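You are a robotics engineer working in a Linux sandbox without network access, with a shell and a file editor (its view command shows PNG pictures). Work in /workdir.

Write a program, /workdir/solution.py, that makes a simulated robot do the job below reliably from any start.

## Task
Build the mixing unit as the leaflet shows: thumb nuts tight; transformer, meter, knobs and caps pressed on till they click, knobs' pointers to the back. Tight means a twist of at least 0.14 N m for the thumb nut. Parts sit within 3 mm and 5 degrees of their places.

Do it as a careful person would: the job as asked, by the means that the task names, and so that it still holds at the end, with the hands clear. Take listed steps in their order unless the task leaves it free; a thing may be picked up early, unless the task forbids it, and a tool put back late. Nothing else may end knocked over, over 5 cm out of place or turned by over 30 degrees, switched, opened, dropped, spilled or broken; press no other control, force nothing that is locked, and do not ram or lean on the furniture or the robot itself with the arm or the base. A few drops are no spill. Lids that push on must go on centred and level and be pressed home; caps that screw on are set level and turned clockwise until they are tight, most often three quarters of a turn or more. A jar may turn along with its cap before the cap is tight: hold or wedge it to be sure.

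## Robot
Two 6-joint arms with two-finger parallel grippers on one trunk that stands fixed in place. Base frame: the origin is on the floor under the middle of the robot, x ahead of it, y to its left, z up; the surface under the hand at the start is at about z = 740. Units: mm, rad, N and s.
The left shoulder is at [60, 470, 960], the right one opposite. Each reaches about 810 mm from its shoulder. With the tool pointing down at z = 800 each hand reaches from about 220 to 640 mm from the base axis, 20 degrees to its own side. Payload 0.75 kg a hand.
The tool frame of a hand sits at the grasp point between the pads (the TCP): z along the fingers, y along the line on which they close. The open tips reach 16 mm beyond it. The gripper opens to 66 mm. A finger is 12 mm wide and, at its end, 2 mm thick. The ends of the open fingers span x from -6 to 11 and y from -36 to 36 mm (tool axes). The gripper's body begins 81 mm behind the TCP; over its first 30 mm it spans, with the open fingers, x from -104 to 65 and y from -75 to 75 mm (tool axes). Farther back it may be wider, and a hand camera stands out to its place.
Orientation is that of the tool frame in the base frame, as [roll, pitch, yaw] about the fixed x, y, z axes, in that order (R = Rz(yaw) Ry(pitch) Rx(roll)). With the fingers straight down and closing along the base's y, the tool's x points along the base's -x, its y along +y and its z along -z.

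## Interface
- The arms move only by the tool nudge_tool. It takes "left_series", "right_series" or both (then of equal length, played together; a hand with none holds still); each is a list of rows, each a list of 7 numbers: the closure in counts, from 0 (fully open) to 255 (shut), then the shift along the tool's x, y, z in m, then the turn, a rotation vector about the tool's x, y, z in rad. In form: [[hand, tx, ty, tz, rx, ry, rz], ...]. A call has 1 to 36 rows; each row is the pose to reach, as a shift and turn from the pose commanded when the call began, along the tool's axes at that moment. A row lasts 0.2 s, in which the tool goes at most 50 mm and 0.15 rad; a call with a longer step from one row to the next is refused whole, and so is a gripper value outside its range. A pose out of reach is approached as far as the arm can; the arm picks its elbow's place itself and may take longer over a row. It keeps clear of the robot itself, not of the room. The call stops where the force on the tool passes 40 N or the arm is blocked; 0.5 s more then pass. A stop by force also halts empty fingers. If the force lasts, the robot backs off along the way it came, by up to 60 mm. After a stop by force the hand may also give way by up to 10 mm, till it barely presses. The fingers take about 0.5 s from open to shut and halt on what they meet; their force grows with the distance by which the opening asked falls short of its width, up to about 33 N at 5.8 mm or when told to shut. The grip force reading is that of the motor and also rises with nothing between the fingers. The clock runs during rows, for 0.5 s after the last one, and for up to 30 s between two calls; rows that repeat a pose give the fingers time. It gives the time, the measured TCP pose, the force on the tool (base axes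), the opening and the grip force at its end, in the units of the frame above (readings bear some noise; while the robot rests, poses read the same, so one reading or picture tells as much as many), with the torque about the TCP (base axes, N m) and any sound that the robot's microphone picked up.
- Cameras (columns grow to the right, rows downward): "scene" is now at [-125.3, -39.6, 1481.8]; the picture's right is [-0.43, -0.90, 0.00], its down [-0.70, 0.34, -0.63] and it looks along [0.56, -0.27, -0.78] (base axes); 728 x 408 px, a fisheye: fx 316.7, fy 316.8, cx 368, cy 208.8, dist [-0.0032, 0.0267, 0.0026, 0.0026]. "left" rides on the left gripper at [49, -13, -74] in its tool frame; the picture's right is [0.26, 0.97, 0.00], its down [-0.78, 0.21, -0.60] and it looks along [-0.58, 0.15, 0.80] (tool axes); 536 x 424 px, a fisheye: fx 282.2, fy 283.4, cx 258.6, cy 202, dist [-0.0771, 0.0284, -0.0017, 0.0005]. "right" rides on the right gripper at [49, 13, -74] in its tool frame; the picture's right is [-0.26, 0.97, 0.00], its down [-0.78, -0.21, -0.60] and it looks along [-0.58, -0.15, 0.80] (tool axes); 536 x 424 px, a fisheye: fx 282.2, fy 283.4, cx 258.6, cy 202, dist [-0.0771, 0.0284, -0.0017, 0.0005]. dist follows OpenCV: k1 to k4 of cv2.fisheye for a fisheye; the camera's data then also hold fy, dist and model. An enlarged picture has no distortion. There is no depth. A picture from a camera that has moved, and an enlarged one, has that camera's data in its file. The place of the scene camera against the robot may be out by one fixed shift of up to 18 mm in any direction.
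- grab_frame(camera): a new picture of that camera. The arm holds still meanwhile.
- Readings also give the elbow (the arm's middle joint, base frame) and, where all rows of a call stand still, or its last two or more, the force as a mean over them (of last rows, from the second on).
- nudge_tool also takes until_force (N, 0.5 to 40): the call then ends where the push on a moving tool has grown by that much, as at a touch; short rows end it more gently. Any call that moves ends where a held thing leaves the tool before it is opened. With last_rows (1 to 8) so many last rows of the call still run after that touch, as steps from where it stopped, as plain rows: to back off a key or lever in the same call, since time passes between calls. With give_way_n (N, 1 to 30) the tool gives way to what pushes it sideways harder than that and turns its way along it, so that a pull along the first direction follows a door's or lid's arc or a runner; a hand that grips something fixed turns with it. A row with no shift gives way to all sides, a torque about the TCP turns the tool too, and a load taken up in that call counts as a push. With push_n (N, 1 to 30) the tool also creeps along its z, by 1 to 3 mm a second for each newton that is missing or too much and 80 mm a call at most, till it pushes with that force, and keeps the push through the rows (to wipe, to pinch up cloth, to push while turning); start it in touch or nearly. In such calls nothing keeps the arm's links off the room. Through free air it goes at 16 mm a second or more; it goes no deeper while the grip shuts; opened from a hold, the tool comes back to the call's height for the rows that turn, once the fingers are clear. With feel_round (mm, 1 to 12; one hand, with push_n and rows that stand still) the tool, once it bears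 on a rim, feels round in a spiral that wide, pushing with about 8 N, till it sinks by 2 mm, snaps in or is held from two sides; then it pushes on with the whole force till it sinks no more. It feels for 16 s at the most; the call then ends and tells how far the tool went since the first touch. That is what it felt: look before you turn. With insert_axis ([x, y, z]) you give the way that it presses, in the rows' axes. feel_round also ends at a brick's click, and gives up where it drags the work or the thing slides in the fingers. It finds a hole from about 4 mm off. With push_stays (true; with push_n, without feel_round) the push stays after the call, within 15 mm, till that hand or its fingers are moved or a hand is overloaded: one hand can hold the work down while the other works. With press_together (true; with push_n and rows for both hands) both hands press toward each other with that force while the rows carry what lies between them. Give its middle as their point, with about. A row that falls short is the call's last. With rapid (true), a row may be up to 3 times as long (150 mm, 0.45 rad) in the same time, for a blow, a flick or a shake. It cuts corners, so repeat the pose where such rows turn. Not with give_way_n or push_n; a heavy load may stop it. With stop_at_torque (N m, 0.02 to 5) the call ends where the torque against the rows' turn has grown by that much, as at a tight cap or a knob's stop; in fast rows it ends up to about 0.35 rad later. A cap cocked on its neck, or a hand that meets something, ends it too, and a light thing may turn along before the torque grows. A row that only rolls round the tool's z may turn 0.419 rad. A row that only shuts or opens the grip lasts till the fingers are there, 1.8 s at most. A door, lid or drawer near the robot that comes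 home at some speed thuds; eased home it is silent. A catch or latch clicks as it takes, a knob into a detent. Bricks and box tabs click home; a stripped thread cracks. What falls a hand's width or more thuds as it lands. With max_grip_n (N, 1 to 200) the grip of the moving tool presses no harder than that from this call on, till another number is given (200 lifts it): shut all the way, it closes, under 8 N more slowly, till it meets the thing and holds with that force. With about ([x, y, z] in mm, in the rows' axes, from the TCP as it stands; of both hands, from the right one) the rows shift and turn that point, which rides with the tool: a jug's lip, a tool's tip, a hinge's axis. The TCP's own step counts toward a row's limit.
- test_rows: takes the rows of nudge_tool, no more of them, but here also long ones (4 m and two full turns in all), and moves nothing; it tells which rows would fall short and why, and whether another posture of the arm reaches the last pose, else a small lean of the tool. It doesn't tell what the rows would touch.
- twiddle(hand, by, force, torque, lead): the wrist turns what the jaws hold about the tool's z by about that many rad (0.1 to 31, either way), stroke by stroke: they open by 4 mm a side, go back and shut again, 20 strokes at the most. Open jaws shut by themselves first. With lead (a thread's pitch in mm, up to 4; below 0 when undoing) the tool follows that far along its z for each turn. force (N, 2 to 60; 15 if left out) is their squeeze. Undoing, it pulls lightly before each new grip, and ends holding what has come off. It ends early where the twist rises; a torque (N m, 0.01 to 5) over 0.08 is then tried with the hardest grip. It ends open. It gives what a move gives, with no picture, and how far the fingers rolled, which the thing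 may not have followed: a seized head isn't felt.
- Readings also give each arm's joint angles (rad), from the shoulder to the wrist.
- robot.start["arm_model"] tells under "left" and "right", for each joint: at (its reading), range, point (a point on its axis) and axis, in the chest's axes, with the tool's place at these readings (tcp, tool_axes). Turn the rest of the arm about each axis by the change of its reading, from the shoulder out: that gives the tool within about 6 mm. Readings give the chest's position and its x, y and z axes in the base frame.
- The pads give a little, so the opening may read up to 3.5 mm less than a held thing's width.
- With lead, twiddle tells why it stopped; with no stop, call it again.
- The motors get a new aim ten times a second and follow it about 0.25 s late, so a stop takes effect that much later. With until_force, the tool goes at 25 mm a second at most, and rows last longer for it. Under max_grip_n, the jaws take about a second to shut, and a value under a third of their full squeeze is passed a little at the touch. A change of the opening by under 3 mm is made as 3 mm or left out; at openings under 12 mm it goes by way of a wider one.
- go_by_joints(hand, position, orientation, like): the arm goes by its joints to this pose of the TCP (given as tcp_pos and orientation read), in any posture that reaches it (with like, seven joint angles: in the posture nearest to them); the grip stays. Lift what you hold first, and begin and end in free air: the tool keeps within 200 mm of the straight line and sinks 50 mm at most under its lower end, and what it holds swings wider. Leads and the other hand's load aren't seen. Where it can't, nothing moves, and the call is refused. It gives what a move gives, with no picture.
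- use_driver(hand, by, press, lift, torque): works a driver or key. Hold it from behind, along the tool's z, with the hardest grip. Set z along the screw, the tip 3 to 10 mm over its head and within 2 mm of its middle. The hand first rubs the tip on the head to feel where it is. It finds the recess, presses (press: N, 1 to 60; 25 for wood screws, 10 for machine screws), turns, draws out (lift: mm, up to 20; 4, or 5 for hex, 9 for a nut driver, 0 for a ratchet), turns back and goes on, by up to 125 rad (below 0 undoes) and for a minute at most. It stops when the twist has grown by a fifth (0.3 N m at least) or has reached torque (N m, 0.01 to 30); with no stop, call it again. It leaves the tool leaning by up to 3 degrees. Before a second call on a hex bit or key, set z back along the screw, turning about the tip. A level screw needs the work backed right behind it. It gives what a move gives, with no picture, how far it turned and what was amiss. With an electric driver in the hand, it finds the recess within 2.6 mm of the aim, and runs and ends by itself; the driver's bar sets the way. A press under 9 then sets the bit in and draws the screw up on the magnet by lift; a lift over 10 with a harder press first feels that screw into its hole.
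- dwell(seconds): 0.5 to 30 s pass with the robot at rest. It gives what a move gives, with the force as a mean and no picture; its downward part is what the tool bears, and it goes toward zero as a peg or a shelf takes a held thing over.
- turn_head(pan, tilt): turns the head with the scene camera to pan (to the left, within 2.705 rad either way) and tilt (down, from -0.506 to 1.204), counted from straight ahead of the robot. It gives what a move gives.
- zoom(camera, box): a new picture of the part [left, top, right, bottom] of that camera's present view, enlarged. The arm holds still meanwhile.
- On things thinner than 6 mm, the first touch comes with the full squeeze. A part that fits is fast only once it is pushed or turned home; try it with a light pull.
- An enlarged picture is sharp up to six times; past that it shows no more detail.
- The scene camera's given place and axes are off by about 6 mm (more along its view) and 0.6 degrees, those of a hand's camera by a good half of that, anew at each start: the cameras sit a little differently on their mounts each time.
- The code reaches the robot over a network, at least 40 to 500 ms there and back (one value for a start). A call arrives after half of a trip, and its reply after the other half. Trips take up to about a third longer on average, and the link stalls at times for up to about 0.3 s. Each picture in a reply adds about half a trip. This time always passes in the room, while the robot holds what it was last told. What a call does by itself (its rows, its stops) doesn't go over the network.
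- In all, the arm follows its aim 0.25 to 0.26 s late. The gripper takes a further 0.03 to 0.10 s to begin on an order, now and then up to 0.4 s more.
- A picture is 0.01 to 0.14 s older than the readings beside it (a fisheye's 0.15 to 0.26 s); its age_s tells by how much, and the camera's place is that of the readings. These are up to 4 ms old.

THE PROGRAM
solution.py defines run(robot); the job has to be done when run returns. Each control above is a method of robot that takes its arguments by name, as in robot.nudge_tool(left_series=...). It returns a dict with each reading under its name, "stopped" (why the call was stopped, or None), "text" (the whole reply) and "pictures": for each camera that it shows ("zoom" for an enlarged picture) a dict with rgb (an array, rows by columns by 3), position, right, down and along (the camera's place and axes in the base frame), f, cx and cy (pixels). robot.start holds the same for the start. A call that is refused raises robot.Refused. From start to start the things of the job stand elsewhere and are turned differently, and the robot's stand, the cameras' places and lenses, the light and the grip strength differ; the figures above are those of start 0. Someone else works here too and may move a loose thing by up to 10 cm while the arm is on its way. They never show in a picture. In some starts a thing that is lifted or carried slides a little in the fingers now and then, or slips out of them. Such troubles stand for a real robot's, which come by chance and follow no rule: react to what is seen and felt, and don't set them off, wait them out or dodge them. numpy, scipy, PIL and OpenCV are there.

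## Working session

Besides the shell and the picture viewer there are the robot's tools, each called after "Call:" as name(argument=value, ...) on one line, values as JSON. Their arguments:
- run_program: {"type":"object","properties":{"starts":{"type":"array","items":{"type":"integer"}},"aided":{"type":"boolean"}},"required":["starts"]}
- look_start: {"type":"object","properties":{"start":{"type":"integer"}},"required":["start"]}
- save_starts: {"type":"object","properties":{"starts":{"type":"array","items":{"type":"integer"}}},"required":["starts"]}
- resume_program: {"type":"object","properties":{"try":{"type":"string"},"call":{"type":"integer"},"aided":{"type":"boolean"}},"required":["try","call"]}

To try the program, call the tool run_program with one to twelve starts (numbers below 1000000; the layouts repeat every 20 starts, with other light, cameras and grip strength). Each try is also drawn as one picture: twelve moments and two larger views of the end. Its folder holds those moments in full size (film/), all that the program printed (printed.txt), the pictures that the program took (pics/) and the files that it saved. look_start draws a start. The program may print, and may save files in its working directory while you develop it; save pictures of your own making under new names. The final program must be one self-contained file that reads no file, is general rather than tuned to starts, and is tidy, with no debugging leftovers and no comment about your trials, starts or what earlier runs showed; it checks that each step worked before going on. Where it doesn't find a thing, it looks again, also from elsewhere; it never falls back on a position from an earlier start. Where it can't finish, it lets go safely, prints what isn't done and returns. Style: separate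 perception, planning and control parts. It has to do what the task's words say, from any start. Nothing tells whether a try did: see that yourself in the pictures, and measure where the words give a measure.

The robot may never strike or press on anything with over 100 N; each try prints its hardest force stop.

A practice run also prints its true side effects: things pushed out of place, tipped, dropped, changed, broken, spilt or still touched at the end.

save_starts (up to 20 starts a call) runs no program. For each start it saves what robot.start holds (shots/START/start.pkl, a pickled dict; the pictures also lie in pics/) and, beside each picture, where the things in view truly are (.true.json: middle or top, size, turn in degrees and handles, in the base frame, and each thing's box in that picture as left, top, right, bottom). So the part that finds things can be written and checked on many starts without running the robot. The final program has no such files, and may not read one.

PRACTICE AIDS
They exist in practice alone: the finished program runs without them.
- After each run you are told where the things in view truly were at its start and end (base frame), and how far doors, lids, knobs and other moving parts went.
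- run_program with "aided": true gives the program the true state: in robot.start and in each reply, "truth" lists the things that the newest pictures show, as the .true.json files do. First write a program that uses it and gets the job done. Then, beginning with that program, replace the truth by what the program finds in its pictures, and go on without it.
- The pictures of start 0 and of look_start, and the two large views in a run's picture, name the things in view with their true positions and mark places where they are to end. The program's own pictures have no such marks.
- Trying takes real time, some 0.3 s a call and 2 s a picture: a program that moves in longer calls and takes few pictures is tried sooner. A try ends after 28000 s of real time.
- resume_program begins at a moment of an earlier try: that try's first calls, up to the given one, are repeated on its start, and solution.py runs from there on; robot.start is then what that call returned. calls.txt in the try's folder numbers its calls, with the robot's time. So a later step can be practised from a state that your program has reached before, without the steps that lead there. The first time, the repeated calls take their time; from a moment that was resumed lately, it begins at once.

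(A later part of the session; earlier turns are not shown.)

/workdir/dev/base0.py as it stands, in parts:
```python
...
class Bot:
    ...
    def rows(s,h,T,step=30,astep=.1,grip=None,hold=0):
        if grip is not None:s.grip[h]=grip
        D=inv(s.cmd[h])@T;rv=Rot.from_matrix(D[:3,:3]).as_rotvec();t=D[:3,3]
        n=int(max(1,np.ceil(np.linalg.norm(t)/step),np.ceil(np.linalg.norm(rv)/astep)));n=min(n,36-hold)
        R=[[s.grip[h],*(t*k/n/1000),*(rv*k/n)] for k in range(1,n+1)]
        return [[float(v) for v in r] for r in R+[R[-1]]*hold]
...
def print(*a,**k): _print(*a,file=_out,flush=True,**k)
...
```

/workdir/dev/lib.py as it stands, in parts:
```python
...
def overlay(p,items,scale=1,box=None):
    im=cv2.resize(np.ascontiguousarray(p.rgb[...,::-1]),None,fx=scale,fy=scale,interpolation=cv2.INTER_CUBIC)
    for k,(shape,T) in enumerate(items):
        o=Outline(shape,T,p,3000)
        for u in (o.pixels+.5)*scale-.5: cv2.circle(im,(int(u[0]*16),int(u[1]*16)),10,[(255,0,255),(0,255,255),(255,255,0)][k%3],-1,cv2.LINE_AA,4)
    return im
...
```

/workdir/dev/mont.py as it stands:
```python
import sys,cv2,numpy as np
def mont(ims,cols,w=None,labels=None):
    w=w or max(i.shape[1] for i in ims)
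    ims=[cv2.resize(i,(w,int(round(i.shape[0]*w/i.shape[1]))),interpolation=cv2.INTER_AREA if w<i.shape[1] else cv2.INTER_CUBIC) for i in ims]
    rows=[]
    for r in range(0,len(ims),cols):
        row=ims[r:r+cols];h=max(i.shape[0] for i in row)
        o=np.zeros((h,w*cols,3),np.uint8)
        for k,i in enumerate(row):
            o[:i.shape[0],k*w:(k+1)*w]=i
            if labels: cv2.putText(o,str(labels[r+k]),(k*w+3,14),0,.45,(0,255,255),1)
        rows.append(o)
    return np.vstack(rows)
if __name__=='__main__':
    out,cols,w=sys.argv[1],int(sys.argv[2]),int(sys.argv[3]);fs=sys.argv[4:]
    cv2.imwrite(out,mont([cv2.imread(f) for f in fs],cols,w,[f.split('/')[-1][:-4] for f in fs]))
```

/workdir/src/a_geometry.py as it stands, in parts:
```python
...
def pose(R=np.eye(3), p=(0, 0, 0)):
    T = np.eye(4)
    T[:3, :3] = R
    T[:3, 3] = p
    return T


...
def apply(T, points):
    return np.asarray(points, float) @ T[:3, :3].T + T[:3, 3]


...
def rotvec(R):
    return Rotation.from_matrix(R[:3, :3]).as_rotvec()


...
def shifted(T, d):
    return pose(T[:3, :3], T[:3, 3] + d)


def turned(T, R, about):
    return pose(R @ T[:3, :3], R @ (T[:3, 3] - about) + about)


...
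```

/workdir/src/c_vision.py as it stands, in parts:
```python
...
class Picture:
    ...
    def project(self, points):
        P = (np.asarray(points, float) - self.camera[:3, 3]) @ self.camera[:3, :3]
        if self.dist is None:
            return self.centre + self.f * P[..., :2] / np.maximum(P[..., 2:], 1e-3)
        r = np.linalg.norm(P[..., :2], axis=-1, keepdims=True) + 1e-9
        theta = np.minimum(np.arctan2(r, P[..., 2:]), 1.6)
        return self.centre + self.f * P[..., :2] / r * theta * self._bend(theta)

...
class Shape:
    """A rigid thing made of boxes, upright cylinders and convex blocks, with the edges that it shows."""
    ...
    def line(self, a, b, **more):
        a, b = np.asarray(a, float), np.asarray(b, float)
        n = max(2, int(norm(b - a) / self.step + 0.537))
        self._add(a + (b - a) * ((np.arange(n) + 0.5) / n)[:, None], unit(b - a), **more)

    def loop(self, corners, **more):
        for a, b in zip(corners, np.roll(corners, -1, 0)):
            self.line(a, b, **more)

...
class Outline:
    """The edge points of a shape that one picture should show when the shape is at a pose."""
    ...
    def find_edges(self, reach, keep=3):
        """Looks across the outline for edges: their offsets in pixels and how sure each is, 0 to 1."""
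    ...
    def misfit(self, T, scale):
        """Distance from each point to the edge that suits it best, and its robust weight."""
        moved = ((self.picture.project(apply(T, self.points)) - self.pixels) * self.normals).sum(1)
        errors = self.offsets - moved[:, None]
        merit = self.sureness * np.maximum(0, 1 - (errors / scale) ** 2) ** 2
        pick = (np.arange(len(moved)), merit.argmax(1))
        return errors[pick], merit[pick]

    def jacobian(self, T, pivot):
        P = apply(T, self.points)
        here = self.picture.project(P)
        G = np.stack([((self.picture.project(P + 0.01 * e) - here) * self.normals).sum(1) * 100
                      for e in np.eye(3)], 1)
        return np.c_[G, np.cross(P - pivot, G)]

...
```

```bash
cd /workdir/dev; cat > g8.py <<'EOF'
from lib import *
import io,contextlib
with contextlib.redirect_stdout(io.StringIO()): from g6 import L,P,O,rel
def fingers(q,opening):
    s=Shape(1.0)
    for j in(1,-1):
        def F(x,z,y=0): return np.array([x,j*(opening/2*q['gain']+q['e']+q['k']*(16-z)+q['kx']*x+y),z])
        A,B=F(q['ax'],q['az']),F(q['bx'],q['bz']);n=(0,-j,0)
        s.line(A,B,facing=n);s.line(B,F(q['kx2'],-50),facing=n)
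        s.line(F(q['px'],q['pz']),F(q['p1'],-48),facing=n);s.line(F(q['px'],q['pz']),F(q['p2'],-36),facing=n)
        s.line(A,F(q['fx'],-30),facing=n,weight=.3)
        s.line(F(q['ax'],q['az'],q['t0']),F(q['fx'],-30,q['t1'])*.7+.3*F(q['ax'],q['az'],q['t0']))
        for x,z in[(q['h1x'],q['h1z']),(q['h2x'],q['h2z']),(q['h3x'],q['h3z'])]:
            a=np.arange(10)*.628;s.loop([F(x+q['hr']*np.cos(t),z+q['hr']*np.sin(t),q['hy']) for t in a[:8]*1.25],facing=n)
    return s
q=dict(gain=1,e=0,k=.1,kx=0,ax=9,az=17.5,bx=1,bz=16.6,kx2=-18,px=2.4,pz=-.5,p1=-13.5,p2=9.5,fx=19,t0=1.5,t1=13,h1x=14.1,h1z=-60.7,h2x=-.6,h2z=-59.8,h3x=-12.4,h3z=-60,hr=1,hy=.5)
if __name__=='__main__':
    T=pose(p=[0,-.9,0]);free=[k for k in q if k not in('gain',)]
    for it,reach in enumerate([14,14,10,10,8,6,4,4,3,3,3]):
        n=len(free);H=np.diag(np.r_[[1 if k not in('k','kx','gain') else 1e3 for k in free],1e3,1,1e3,1e3,1e7,1e3]);b=np.zeros(n+6);sc=[]
        for p,o_ in list(zip(P,O))[:8]:
            S=fingers(q,o_);o=Outline(S,T,p,3000);r=reach if p.dist is None else max(3,reach//2);o.find_edges(r);e,w=o.misfit(T,max(2,r));sc.append(w.mean());w=w*o.weights
            Ss=[fingers({**q,k:q[k]+1e-4},o_) for k in free]
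            J=np.c_[np.stack([((p.project(apply(T,s.rows[o.index,:3]))-o.pixels)*o.normals).sum(1)*1e4 if len(s.rows)==len(S.rows) else 0*e for s in Ss],1),o.jacobian(T,T[:3,3])*[0,1,0,1,0,1]]
            H+=J.T@(J*w[:,None]);b+=J.T@(w*e)
        d=np.linalg.solve(H,b)
        for k,v in zip(free,d): q[k]+=v
        T=shifted(turned(T,rot(d[-3:]),T[:3,3]),d[-6:-3])
    print({k:round(float(v),3) for k,v in q.items()},np.array(sc),T[:3,3],rotvec(T)/DEG)
    for p in P: p.rgb=(255*(p.rgb/255.)**.55).astype(np.uint8)
    cv2.imwrite('/tmp/r6.png',mont([overlay(P[i],[(fingers(q,O[i]),T)],1.3) for i in(1,7)],2,700))
EOF
python3 g8.py
```

```text
{'gain': 1.0, 'e': 0.144, 'k': 0.099, 'kx': 0.008, 'ax': 9.093, 'az': 17.967, 'bx': -1.006, 'bz': 17.877, 'kx2': -24.482, 'px': 2.818, 'pz': 0.096, 'p1': -13.836, 'p2': 9.901, 'fx': 18.346, 't0': 1.572, 't1': 18.372, 'h1x': 13.616, 'h1z': -59.969, 'h2x': 0.282, 'h2z': -59.62, 'h3x': -11.642, 'h3z': -59.835, 'hr': 0.036, 'hy': 0.336} [0.78 0.84 0.84 0.86 0.87 0.73 0.88 0.85] [ 0.   -1.52  0.  ] [0.43 0.   0.06]
```

View /tmp/r6.png

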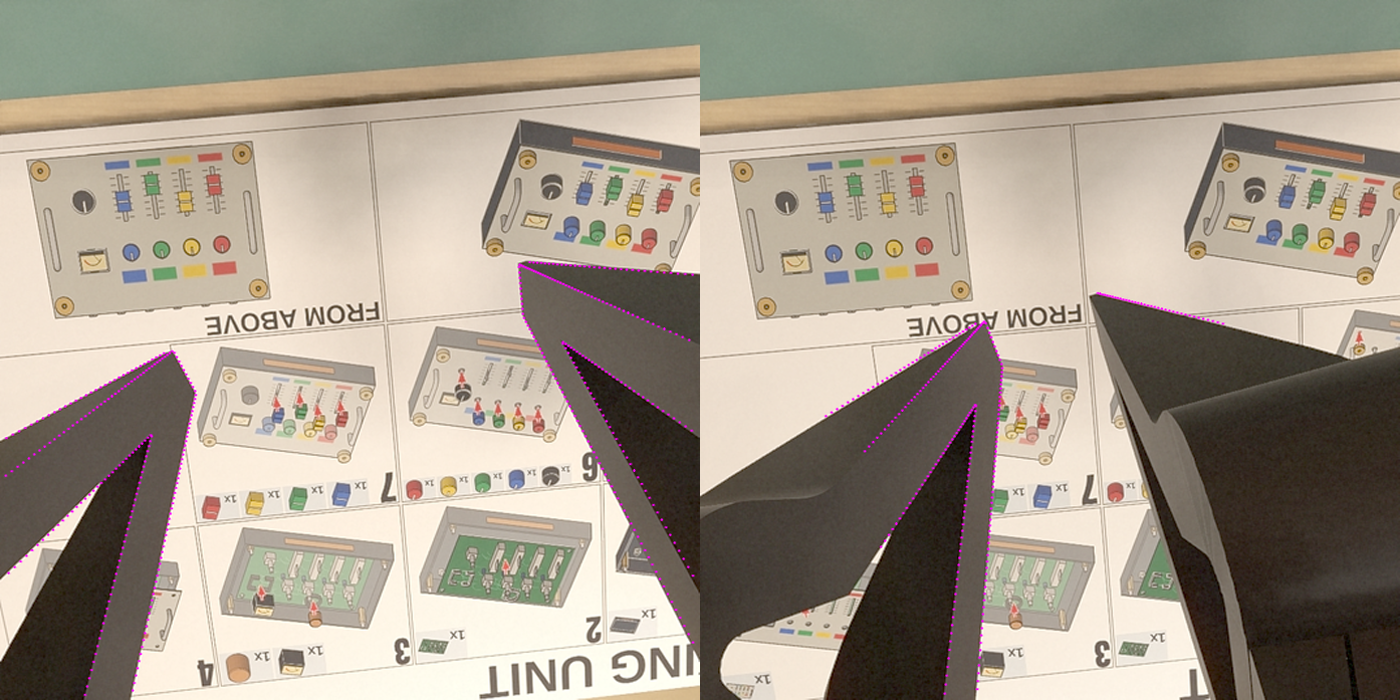

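```bash
cd /workdir; ls; ls src dev runs; wc -l src/* dev/*; cat src/a_geometry.py
```

```text
dev
pics
runs
shots
solution.py
src
start0
dev:
Tscene.npy
base0.py
d4.pkl
e1.py
e2.py
e3.py
g1.py
g2.py
g3.py
g4.py
g5.py
g6.py
g7.py
g8.py
lib.py
mont.py
rect.py

runs:
002_start1
003_start1
004_start1
005_start1
006_start1

src:
a_geometry.py
c_vision.py
    95 src/a_geometry.py
   282 src/c_vision.py
     1 dev/Tscene.npy
    87 dev/base0.py
   685 dev/d4.pkl
    26 dev/e1.py
    38 dev/e2.py
    31 dev/e3.py
    35 dev/g1.py
    15 dev/g2.py
    59 dev/g3.py
    20 dev/g4.py
    33 dev/g5.py
    18 dev/g6.py
    28 dev/g7.py
    31 dev/g8.py
    42 dev/lib.py
    16 dev/mont.py
    13 dev/rect.py
  1555 total
import cv2
import numpy as np
from scipy.spatial.transform import Rotation

# =====================================================================================
# Geometry. Lengths are in mm, angles in rad, poses are 4 x 4 matrices.
# =====================================================================================

EX, EY, EZ = np.eye(3)
DEG = np.pi / 180


def pose(R=np.eye(3), p=(0, 0, 0)):
    T = np.eye(4)
    T[:3, :3] = R
    T[:3, 3] = p
    return T


def inv(T):
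    return pose(T[:3, :3].T, -T[:3, :3].T @ T[:3, 3])


def apply(T, points):
    return np.asarray(points, float) @ T[:3, :3].T + T[:3, 3]


def unit(v):
    v = np.asarray(v, float)
    return v / (np.linalg.norm(v, axis=-1, keepdims=True) + 1e-12)


def norm(v):
    return float(np.linalg.norm(v))


def rot(vector):
    return cv2.Rodrigues(np.asarray(vector, float))[0]


def rotvec(R):
    return Rotation.from_matrix(R[:3, :3]).as_rotvec()


def rx(a):
    return rot(EX * a)


def ry(a):
    return rot(EY * a)


def rz(a):
    return rot(EZ * a)


def wrap(a, period=2 * np.pi):
    return (a + period / 2) % period - period / 2


def heading(v):
    return float(np.arctan2(v[1], v[0]))


def angle_between(a, b):
    return float(np.arccos(np.clip(unit(a) @ unit(b), -1, 1)))


def turn_onto(a, b):
    """The least rotation that takes direction a to direction b."""
    return rot(unit(np.cross(a, b)) * angle_between(a, b))


def shifted(T, d):
    return pose(T[:3, :3], T[:3, 3] + d)


def turned(T, R, about):
    return pose(R @ T[:3, :3], R @ (T[:3, 3] - about) + about)


def flat_pose(x, y, z, yaw=0.0):
    return pose(rz(yaw), (x, y, z))


def blend(A, B, share):
    R = rot(rotvec(B[:3, :3] @ A[:3, :3].T) * share) @ A[:3, :3]
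    return pose(R, A[:3, 3] + (B[:3, 3] - A[:3, 3]) * share)


def gap(A, B):
    """Distance and angle between two poses."""
    return norm(A[:3, 3] - B[:3, 3]), norm(rotvec(A[:3, :3] @ B[:3, :3].T))
```

```bash
cd /workdir; cat src/c_vision.py; cat dev/lib.py; cat dev/base0.py
```

```text
# =====================================================================================
# Perception: pictures, and fitting the edges of a known shape to them
# =====================================================================================


class Picture:
    """One picture, with its lens and the pose of its camera in the frame of the work in hand."""

    def __init__(self, data, camera):
        self.rgb = np.asarray(data["rgb"])
        self.size = np.array(self.rgb.shape[1::-1])
        self.f = np.array([data["f"], data.get("fy", data["f"])], float)
        self.centre = np.array([data["cx"], data["cy"]], float) - PIXEL_ORIGIN
        self.dist = np.asarray(data["dist"], float) if data.get("model") == "fisheye" else None
        self.camera = camera
        self.blockers = []
        self.tone = cv2.GaussianBlur(self.rgb.astype(np.float32), (0, 0), 0.9)
        even = np.sqrt(self.tone + 10) * 20
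        gx, gy = (cv2.Sobel(even, cv2.CV_32F, i, 1 - i, scale=1 / 8) for i in (1, 0))
        self.tensor = np.dstack([(gx * gx).sum(2), 2 * (gx * gy).sum(2), (gy * gy).sum(2)])
        self.grain = max(0.8, float(np.sqrt(np.median(self.tensor[::4, ::4, 0]))))

    def _bend(self, theta):
        t2 = theta * theta
        k = self.dist
        return 1 + t2 * (k[0] + t2 * (k[1] + t2 * (k[2] + t2 * k[3])))

    def project(self, points):
        P = (np.asarray(points, float) - self.camera[:3, 3]) @ self.camera[:3, :3]
        if self.dist is None:
            return self.centre + self.f * P[..., :2] / np.maximum(P[..., 2:], 1e-3)
        r = np.linalg.norm(P[..., :2], axis=-1, keepdims=True) + 1e-9
        theta = np.minimum(np.arctan2(r, P[..., 2:]), 1.6)
        return self.centre + self.f * P[..., :2] / r * theta * self._bend(theta)

    def rays(self, pixels):
        a = (np.asarray(pixels, float) - self.centre) / self.f
        if self.dist is None:
            d = unit(np.concatenate([a, np.ones_like(a[..., :1])], -1))
        else:
            bent = np.linalg.norm(a, axis=-1, keepdims=True) + 1e-9
            theta = bent
            for _ in range(10):
                theta = bent / self._bend(theta)
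            d = np.concatenate([a / bent * np.sin(theta), np.cos(theta)], -1)
        return d @ self.camera[:3, :3].T

    def on_level(self, pixels, z):
        d = self.rays(pixels)
        return self.camera[:3, 3] + d * (z - self.camera[2, 3]) / d[..., 2:]

    def inside(self, pixels, margin=3):
        ok = ((pixels > margin) & (pixels < self.size - 1 - margin)).all(-1)
        if self.dist is not None:
            ok &= np.linalg.norm((pixels - self.centre) / self.f, axis=-1) < FISHEYE_FIELD
        return ok

    def sample(self, pixels, image=None):
        image = self.tone if image is None else image
        flat = np.asarray(pixels, np.float32).reshape(-1, 2)
        width = 1024
        padded = np.zeros((-(-len(flat) // width) * width, 2), np.float32)
        padded[:len(flat)] = flat
        if not len(flat):
            return np.zeros((*np.shape(pixels)[:-1], 3), np.float32)
        out = cv2.remap(image, padded.reshape(-1, width, 2), None, cv2.INTER_LINEAR,
                        borderMode=cv2.BORDER_REPLICATE)
        return out.reshape(-1, 3)[:len(flat)].reshape(*np.shape(pixels)[:-1], 3).astype(np.float32)

    def sees(self, points):
        """Which points are in the frame and not behind one of the picture's blockers."""
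        ok = self.inside(self.project(points))
        for shape, T, margin in self.blockers:
            back = inv(T)
            ok[ok] = ~shape.hides(apply(back, points[ok]), apply(back, self.camera[:3, 3]), margin)
        return ok


class Shape:
    """A rigid thing made of boxes, upright cylinders and convex blocks, with the edges that it shows."""

    def __init__(self, step):
        self.step = step
        self.rows = np.zeros((0, 11))
        self.boxes = np.zeros((0, 6))
        self.cylinders = np.zeros((0, 5))
        self.blocks = []

    def _add(self, points, tangents, facing=(0, 0, 0), radius=0.0, weight=1.0):
        rows = np.zeros((len(points), 11))
        rows[:, :3], rows[:, 3:6], rows[:, 6:9], rows[:, 9], rows[:, 10] = points, tangents, facing, radius, weight
        self.rows = np.vstack([self.rows, rows])

    def line(self, a, b, **more):
        a, b = np.asarray(a, float), np.asarray(b, float)
        n = max(2, int(norm(b - a) / self.step + 0.537))
        self._add(a + (b - a) * ((np.arange(n) + 0.5) / n)[:, None], unit(b - a), **more)

    def loop(self, corners, **more):
        for a, b in zip(corners, np.roll(corners, -1, 0)):
            self.line(a, b, **more)

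    def rectangle(self, x, y, z, dx, dy, **more):
        self.loop([(x + i * dx / 2, y + j * dy / 2, z) for i, j in ((1, 1), (-1, 1), (-1, -1), (1, -1))], **more)

    def circle(self, x, y, z, diameter, **more):
        n = max(10, int(np.pi * diameter / self.step + 0.537))
        a = np.arange(n) * 2 * np.pi / n
        out = np.c_[np.cos(a), np.sin(a), 0 * a]
        self._add((x, y, z) + out * diameter / 2, np.cross(EZ, out), **more)

    def box(self, x, y, z0, z1, dx, dy, edges="tsb", **more):
        """edges: t for those of the top, s for the upright ones, b for those of the bottom."""
        self.boxes = np.vstack([self.boxes, [x, y, (z0 + z1) / 2, dx / 2, dy / 2, (z1 - z0) / 2]])
        for z in [z1] * ("t" in edges) + [z0] * ("b" in edges):
            self.rectangle(x, y, z, dx, dy, **more)
        for i, j in ((1, 1), (-1, 1), (-1, -1), (1, -1)) * ("s" in edges):
            self.line((x + i * dx / 2, y + j * dy / 2, z0), (x + i * dx / 2, y + j * dy / 2, z1), **more)

    def cylinder(self, x, y, z0, z1, diameter, edges="tsb", **more):
        self.cylinders = np.vstack([self.cylinders, [x, y, z0, z1, diameter / 2]])
        for z in [z1] * ("t" in edges) + [z0] * ("b" in edges):
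            self.circle(x, y, z, diameter, **more)
        for side in (1, -1) * ("s" in edges):
            self.line((x, y, z0), (x, y, z1), radius=side * diameter / 2, **more)

    def block(self, corners):
        self.blocks.append(ConvexHull(corners).equations)

    def hides(self, points, eye, margin=-0.2):
        """Which of the lines from the points to the eye pass through the shape, grown by the margin."""
        d = eye - points
        d = np.where(np.abs(d) < 1e-6, 1e-6, d)
        hidden = np.zeros(len(points), bool)
        if len(self.boxes):
            offset = (self.boxes[:, :3] - points[:, None]) / d[:, None]
            half = np.abs((self.boxes[:, 3:] + margin) / d[:, None])
            hidden |= (np.maximum((offset - half).max(2), 0) < np.minimum((offset + half).min(2), 1)).any(1)
        if len(self.cylinders):
            c = self.cylinders
            offset = c[:, :2] - points[:, None, :2]
            dd = (d[:, :2] ** 2).sum(1)[:, None]
            mid = (offset * d[:, None, :2]).sum(2) / dd
            half2 = mid ** 2 - ((offset ** 2).sum(2) - (c[:, 4] + margin) ** 2) / dd
            half = np.sqrt(np.maximum(half2, 0))
            za, zb = ((z - points[:, 2:]) / d[:, 2:] for z in (c[:, 2] - margin, c[:, 3] + margin))
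            enter = np.maximum(np.maximum(mid - half, np.minimum(za, zb)), 0)
            hidden |= (enter < np.minimum(np.minimum(mid + half, np.maximum(za, zb)), 1)).any(1)
        for faces in self.blocks:
            rate = d @ faces[:, :3].T
            t = (margin - points @ faces[:, :3].T - faces[:, 3]) / np.where(np.abs(rate) < 1e-9, 1e-9, rate)
            enter, leave = np.where(rate < 0, t, 0).max(1), np.where(rate >= 0, t, 1).min(1)
            hidden |= np.maximum(enter, 0) < np.minimum(leave, 1)
        return hidden

    def edge_points(self, eye):
        """All edge points, with the outlines of cylinders placed as seen from the eye."""
        points, radius = self.rows[:, :3], self.rows[:, 9:10]
        to_eye = (eye - points) * (1, 1, 0)
        c = np.clip(np.abs(radius) / (np.linalg.norm(to_eye, axis=1, keepdims=True) + 1e-9), 0, 1)
        u = unit(to_eye)
        return points + np.abs(radius) * c * u + radius * np.sqrt(1 - c * c) * np.cross(EZ, u)


class Outline:
    """The edge points of a shape that one picture should show when the shape is at a pose."""

    def __init__(self, shape, T, picture, most=700):
        eye = apply(inv(T), picture.camera[:3, 3])
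        points = shape.edge_points(eye)
        facing = shape.rows[:, 6:9]
        ok = ~facing.any(1) | ((unit(eye - points) * facing).sum(1) > 0.1)
        ok[ok] = picture.sees(apply(T, points[ok]))
        index = np.flatnonzero(ok)
        if len(index) > 2 * most:
            index = index[np.linspace(0, len(index) - 1, 2 * most).astype(int)]
        self.index = index[~shape.hides(points[index], eye)]
        self.points = points[self.index]
        self.weights = shape.rows[self.index, 10]
        self.picture = picture
        self.pixels = picture.project(apply(T, self.points))
        ahead = picture.project(apply(T, self.points + 0.1 * shape.rows[self.index, 3:6]))
        self.along = unit(ahead - self.pixels)
        self.normals = self.along[:, ::-1] * (1, -1)

    def find_edges(self, reach, keep=3):
        """Looks across the outline for edges: their offsets in pixels and how sure each is, 0 to 1."""
        s = np.arange(-reach - 2, reach + 3, dtype=float)
        across = self.pixels[:, None] + s[:, None] * self.normals[:, None]
        profile = sum(self.picture.sample(across + k * self.along[:, None]) for k in (-2, 0, 2)) / 3
        slopes = (profile[:, 2:] - profile[:, :-2]) / 2
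        slope = np.linalg.norm(slopes, axis=2)
        left, mid, right = slope[:, :-2], slope[:, 1:-1], slope[:, 2:]
        strength = np.linalg.norm(slopes[:, 1:-1] * 10 / np.sqrt(profile[:, 2:-2] + 10), axis=2)
        strength *= (mid > left) & (mid >= right) & (strength > 0.25 * strength.max(1, keepdims=True))
        offset = s[2:-2] + np.clip((left - right) / (2 * (left - 2 * mid + right) - 1e-6), -0.5, 0.5)
        best = np.argsort(-strength, 1)[:, :keep]
        self.offsets = np.take_along_axis(offset, best, 1)
        level = np.take_along_axis(strength, best, 1) / self.picture.grain
        self.sureness = np.clip((level - 1.5) / 3, 0, 1)

    def misfit(self, T, scale):
        """Distance from each point to the edge that suits it best, and its robust weight."""
        moved = ((self.picture.project(apply(T, self.points)) - self.pixels) * self.normals).sum(1)
        errors = self.offsets - moved[:, None]
        merit = self.sureness * np.maximum(0, 1 - (errors / scale) ** 2) ** 2
        pick = (np.arange(len(moved)), merit.argmax(1))
        return errors[pick], merit[pick]

    def jacobian(self, T, pivot):
        P = apply(T, self.points)
        here = self.picture.project(P)
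        G = np.stack([((self.picture.project(P + 0.01 * e) - here) * self.normals).sum(1) * 100
                      for e in np.eye(3)], 1)
        return np.c_[G, np.cross(P - pivot, G)]

    def shift_scores(self, shifts):
        """How well the outline lies on edges of its own direction when slid about in the picture."""
        n = self.normals
        weights = np.c_[n[:, 0] ** 2, n[:, 0] * n[:, 1], n[:, 1] ** 2].astype(np.float32)
        tensor = self.picture.sample(self.pixels[None] + shifts[:, None], self.picture.tensor)
        across = (tensor * weights).sum(2)
        excess = np.sqrt(np.maximum(2.5 * across - 1.5 * (tensor[..., 0] + tensor[..., 2]), 0))
        return np.minimum(excess / (5 * self.picture.grain), 1) @ self.weights / max(self.weights.sum(), 1)


class Fit:
    """A fitted pose, the share of its outline that lies on edges, and its standard errors."""

    def __init__(self, T, score, count, covariance):
        self.T, self.score, self.count, self.covariance = T, score, count, covariance
        self.sigma = np.sqrt(np.diag(covariance))


def fit_edges(shape, T, pictures, sigma, reaches=(12, 7, 4, 3), pivot=None, prior=None, most=700):
    """Moves the shape till its edges lie on those of the pictures.

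    sigma holds the standard errors of the prior pose: three shifts, then three turns about the pivot.
    """
    prior = T if prior is None else prior
    pivot = prior[:3, 3] if pivot is None else pivot
    anchor = apply(inv(prior), pivot)
    stiffness = np.diag(1 / np.asarray(sigma, float) ** 2)
    H = stiffness
    for reach in reaches:
        outlines = [o for o in (Outline(shape, T, p, most) for p in pictures) if len(o.index)]
        if not outlines:
            return Fit(T, 0.0, 0, np.linalg.inv(stiffness))
        for o in outlines:
            o.find_edges(reach)
        for scale in np.maximum(np.array([1.3, 1.0, 0.8, 0.6]) * reach, 1.6):
            pivot = apply(T, anchor)
            H = stiffness.copy()
            b = -stiffness @ np.r_[pivot - apply(prior, anchor), rotvec(T @ inv(prior))]
            for o in outlines:
                errors, merit = o.misfit(T, scale)
                J = o.jacobian(T, pivot)
                w = merit * o.weights / (0.6 * scale) ** 2
                H += J.T @ (J * w[:, None])
                b += J.T @ (w * errors)
            step = np.linalg.solve(H, b)
            T = shifted(turned(T, rot(step[3:]), pivot), step[:3])
    merit = np.concatenate([o.misfit(T, 3.0)[1] for o in outlines])
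    weights = np.concatenate([o.weights for o in outlines])
    return Fit(T, float(merit @ weights / weights.sum()), len(merit), np.linalg.inv(H))


def slide_to_edges(shape, T, picture, reach, keep=3, most=150):
    """Poses near T, turned about the camera, at which the outline lies best on edges."""
    outline = Outline(shape, T, picture, most)
    if len(outline.index) < 10:
        return [T]
    stride = max(1.5, reach / 22)
    steps = np.arange(-reach, reach + 0.1, stride)
    shifts = np.stack(np.meshgrid(steps, steps), -1).reshape(-1, 2)
    scores = cv2.GaussianBlur(outline.shift_scores(shifts).reshape(len(steps), -1), (0, 0), 0.8)
    peaks = np.flatnonzero(scores == cv2.dilate(scores, np.ones((5, 5))))
    middle = outline.pixels.mean(0)
    return [turned(T, turn_onto(picture.rays(middle), picture.rays(middle + shifts[i])), picture.camera[:3, 3])
            for i in peaks[np.argsort(-scores.ravel()[peaks])][:keep]]


import pickle,sys,os,time,json
from scipy.spatial import ConvexHull
PIXEL_ORIGIN=float(os.environ.get("PO",0)); FISHEYE_FIELD=1.0
for _f in ['a_geometry','c_vision']:
    exec(compile(open(f'/workdir/src/{_f}.py').read(),_f,'exec'))
np.set_printoptions(precision=2,suppress=True,linewidth=170)
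from mont import mont
def camof(p):
    R=np.c_[p['right'],p['down'],p['along']];u,_,v=np.linalg.svd(R);return pose(u@v,p['position'])
def overlay(p,items,scale=1,box=None):
    im=cv2.resize(np.ascontiguousarray(p.rgb[...,::-1]),None,fx=scale,fy=scale,interpolation=cv2.INTER_CUBIC)
    for k,(shape,T) in enumerate(items):
        o=Outline(shape,T,p,3000)
        for u in (o.pixels+.5)*scale-.5: cv2.circle(im,(int(u[0]*16),int(u[1]*16)),10,[(255,0,255),(0,255,255),(255,255,0)][k%3],-1,cv2.LINE_AA,4)
    return im
def paramfit(build,par,free,obs,iters=6,reach=(6,4,3,3,3,3)):
    """obs: list of [T,[pictures]] ; joint fit of the shape's numbers and the poses"""
    par=dict(par)
    for it in range(iters):
        S=build(par);Ss=[build({**par,k:par[k]+1e-3}) for k in free];n=len(free)
        H=np.eye(n+6*len(obs))*1e-3;b=np.zeros(len(H));sc=[]
        for i,(T,pics) in enumerate(obs):
            for p in pics:
                o=Outline(S,T,p,3000)
                if not len(o.index): continue
                o.find_edges(reach[it]);e,w=o.misfit(T,max(1.6,reach[it]*.7));eye=apply(inv(T),p.camera[:3,3]);sc.append(w.mean())
                Jp=np.stack([((p.project(apply(T,s.edge_points(eye)[o.index]))-o.pixels)*o.normals).sum(1)*1e3 if len(s.rows)==len(S.rows) else 0*e for s in Ss],1)
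                J=np.c_[Jp,o.jacobian(T,T[:3,3])];ix=np.r_[:n,n+6*i:n+6*i+6]
                H[np.ix_(ix,ix)]+=J.T@(J*w[:,None]);b[ix]+=J.T@(w*e)
        H[:n,:n]+=np.eye(n)*.5
        d=np.linalg.solve(H,b)
        for k,v in zip(free,d): par[k]+=v
        for i,ob in enumerate(obs):
            s=d[n+6*i:n+6*i+6];ob[0]=shifted(turned(ob[0],rot(s[3:]),ob[0][:3,3]),s[:3])
    sg=np.sqrt(np.diag(np.linalg.inv(H)))[:n]*.5
    print(' '.join(f'{k}={par[k]:.2f}({s:.2f})' for k,s in zip(free,sg)));print('scores',np.array(sc))
    return par
def locate(S,T,pics,reach=30):
    sg=[8,8,8,.06,.06,.06]
    fits=[fit_edges(S,t,pics[:1],sg,pivot=pics[0].camera[:3,3],prior=T) for t in slide_to_edges(S,T,pics[0],reach)]
    f=max(fits,key=lambda f:f.score)
    return fit_edges(S,f.T,pics,sg,(6,4,3),pivot=pics[0].camera[:3,3],prior=T)
import numpy as np, time, pickle, cv2
from scipy.spatial.transform import Rotation as Rot
np.set_printoptions(precision=2,suppress=True,linewidth=160)
DOWN=np.diag([-1.,1.,-1.])
def pose(R,p):
    T=np.eye(4);T[:3,:3]=R;T[:3,3]=p;return T
def inv(T):
    return pose(T[:3,:3].T,-T[:3,:3].T@T[:3,3])
def rz(a): return Rot.from_rotvec([0,0,a]).as_matrix()
def ry(a): return Rot.from_rotvec([0,a,0]).as_matrix()
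def rx(a): return Rot.from_rotvec([a,0,0]).as_matrix()
def tool(p,yaw=0,lean=0,ldir=None):
    """lean: tips point outwards along heading ldir (deg)"""
    if ldir is None: ldir=yaw
    yaw,lean,ldir=np.radians([yaw,lean,ldir])
    return pose(rz(ldir)@ry(-lean)@rz(yaw-ldir)@DOWN,p)
LOG=[]
class Bot:
    def __init__(s,robot):
        s.r=robot;s.last=dict(robot.start);s.cmd={h:s.meas(h) for h in('left','right')};s.grip={'left':0,'right':0};s.n=0
    def upd(s,r):
        s.last.update(r);s.n+=1;return r
    def meas(s,h):
        return pose(Rot.from_euler('xyz',s.last[h+'_orientation']).as_matrix(),s.last[h+'_tcp_pos'])
    def show(s,h,tag=''):
        M=s.meas(h);C=s.cmd[h]
        e=np.degrees(Rot.from_matrix(M[:3,:3]@C[:3,:3].T).as_rotvec())
        print(s.n,tag,'t',s.last['t'],'pos',M[:3,3],'dpos',M[:3,3]-C[:3,3],'drot',e,'F',s.last[h+'_contact_force'],'T',s.last[h+'_torque'],'open',s.last[h+'_opening'],s.last[h+'_grasp_force'],'stop',s.last['stopped'])
        ex=[l for l in s.last['text'].split('\n') if not l.startswith(('left_','right_','chest','head','t:'))]
        if ex: print('    >>',ex)
    def joints(s,h,T,like=None):
        kw={} if like is None else {'like':list(like)}
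        r=s.upd(s.r.go_by_joints(hand=h,position=T[:3,3].tolist(),orientation=Rot.from_matrix(T[:3,:3]).as_euler('xyz').tolist(),**kw))
        s.cmd[h]=T.copy();return r
    def rows(s,h,T,step=30,astep=.1,grip=None,hold=0):
        if grip is not None:s.grip[h]=grip
        D=inv(s.cmd[h])@T;rv=Rot.from_matrix(D[:3,:3]).as_rotvec();t=D[:3,3]
        n=int(max(1,np.ceil(np.linalg.norm(t)/step),np.ceil(np.linalg.norm(rv)/astep)));n=min(n,36-hold)
        R=[[s.grip[h],*(t*k/n/1000),*(rv*k/n)] for k in range(1,n+1)]
        return [[float(v) for v in r] for r in R+[R[-1]]*hold]
    def move(s,h,T,step=30,astep=.1,grip=None,hold=0,**kw):
        r=s.upd(s.r.nudge_tool(**{h+'_series':s.rows(h,T,step,astep,grip,hold)},**kw))
        s.cmd[h]=T.copy()
        if r['stopped']: s.cmd[h]=s.meas(h)
        return r
    def rel(s,h,d,**kw):
        T=s.cmd[h].copy();T[:3,3]+=d;return s.move(h,T,**kw)
    def grab(s,c,tag=''):
        r=s.r.grab_frame(camera=c);s.n+=1;p=r['pictures'][c];s.keep(c,p,r,tag);return p
    def zoom(s,c,box,tag=''):
        r=s.r.zoom(camera=c,box=[int(b) for b in box]);s.n+=1;p=r['pictures']['zoom'];s.keep(c,p,r,tag);return p
    def keep(s,c,p,r,tag):
        LOG.append(dict(cam=c,tag=tag,n=s.n,pic=p,truth=r.get('truth'),state={k:v for k,v in s.last.items() if k not in('pictures','text','truth')},cmd={k:v.copy() for k,v in s.cmd.items()}))
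    def save(s,name='log.pkl'):
        pickle.dump(LOG,open(name,'wb'))
def proj(p,X):
    d=np.atleast_2d(X)-p['position'];x,y,z=d@p['right'],d@p['down'],d@p['along']
    if 'dist' not in p: return np.c_[p['cx']+p['f']*x/z,p['cy']+p['f']*y/z]
    rr=np.hypot(x,y)+1e-9;th=np.arctan2(rr,z);k=p['dist']
    td=th*(1+k[0]*th**2+k[1]*th**4+k[2]*th**6+k[3]*th**8)
    return np.c_[p['cx']+p['f']*td*x/rr,p['cy']+p['fy']*td*y/rr]
import sys
_out=open('out.txt','w') if __name__!='base0' else sys.stdout
_print=print
def print(*a,**k): _print(*a,file=_out,flush=True,**k)
SH={'left':np.array([60,470,960.]),'right':np.array([60,-470,960.])};SG={'left':-1,'right':1}
LIM=np.array([[-3.054,3.054],[-1.815,1.222],[0.035,3.107],[-3.054,3.054],[-1.833,2.199],[-3.054,3.054]])
def fk(h,q):
    s=SG[h];A=rz(s*q[0]);e=SH[h]+A@ry(q[1]+.1965)@[0,0,305.9];B=A@ry(q[1]+q[2]);w=e+B@[0,0,300.]
    R=B@rz(s*q[3])@ry(q[4])@rz(s*q[5]);return pose(R,w+R@[0,0,199.8])
def ik(h,T):
    s=SG[h];w=T[:3,3]-T[:3,2]*199.8-SH[h];d=np.linalg.norm(w)
    if d>605: return None
    az=np.arctan2(w[1],w[0]);g=np.arccos((d*d-305.9**2-9e4)/(600*305.9))
    up=np.arccos(w[2]/d)-np.arctan2(300*np.sin(g),305.9+300*np.cos(g))
    W=(rz(az)@ry(up+g)).T@T[:3,:3]
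    return np.array([s*az,up-.1965,g+.1965,s*np.arctan2(W[1,2],W[0,2]),np.arccos(W[2,2]),s*np.arctan2(W[2,1],-W[2,0])])
def camT(h):
    s=1 if h=='right' else -1
    return np.array([49,13*s,-74.])
def view(h,X,dist,yaw,lean,ldir=None,via=(14,0,16)):
    T=tool([0,0,0],yaw,lean,ldir);c=camT(h);d=np.array(via)-c;d/=np.linalg.norm(d)
    T[:3,3]=np.array(X)-T[:3,:3]@(c+d*dist);return T
def zoom_at(b,h,p,X,size,tag):
    u,v=proj(p,X)[0];d=np.linalg.norm(np.array(X)-p['position']);w=max(size/2/d*p['f'],20)
    H,W=p['rgb'].shape[:2]
    return b.zoom(h,[max(u-w,0),max(v-w,0),min(u+w,W-1),min(v+w,H-1)],tag)
```

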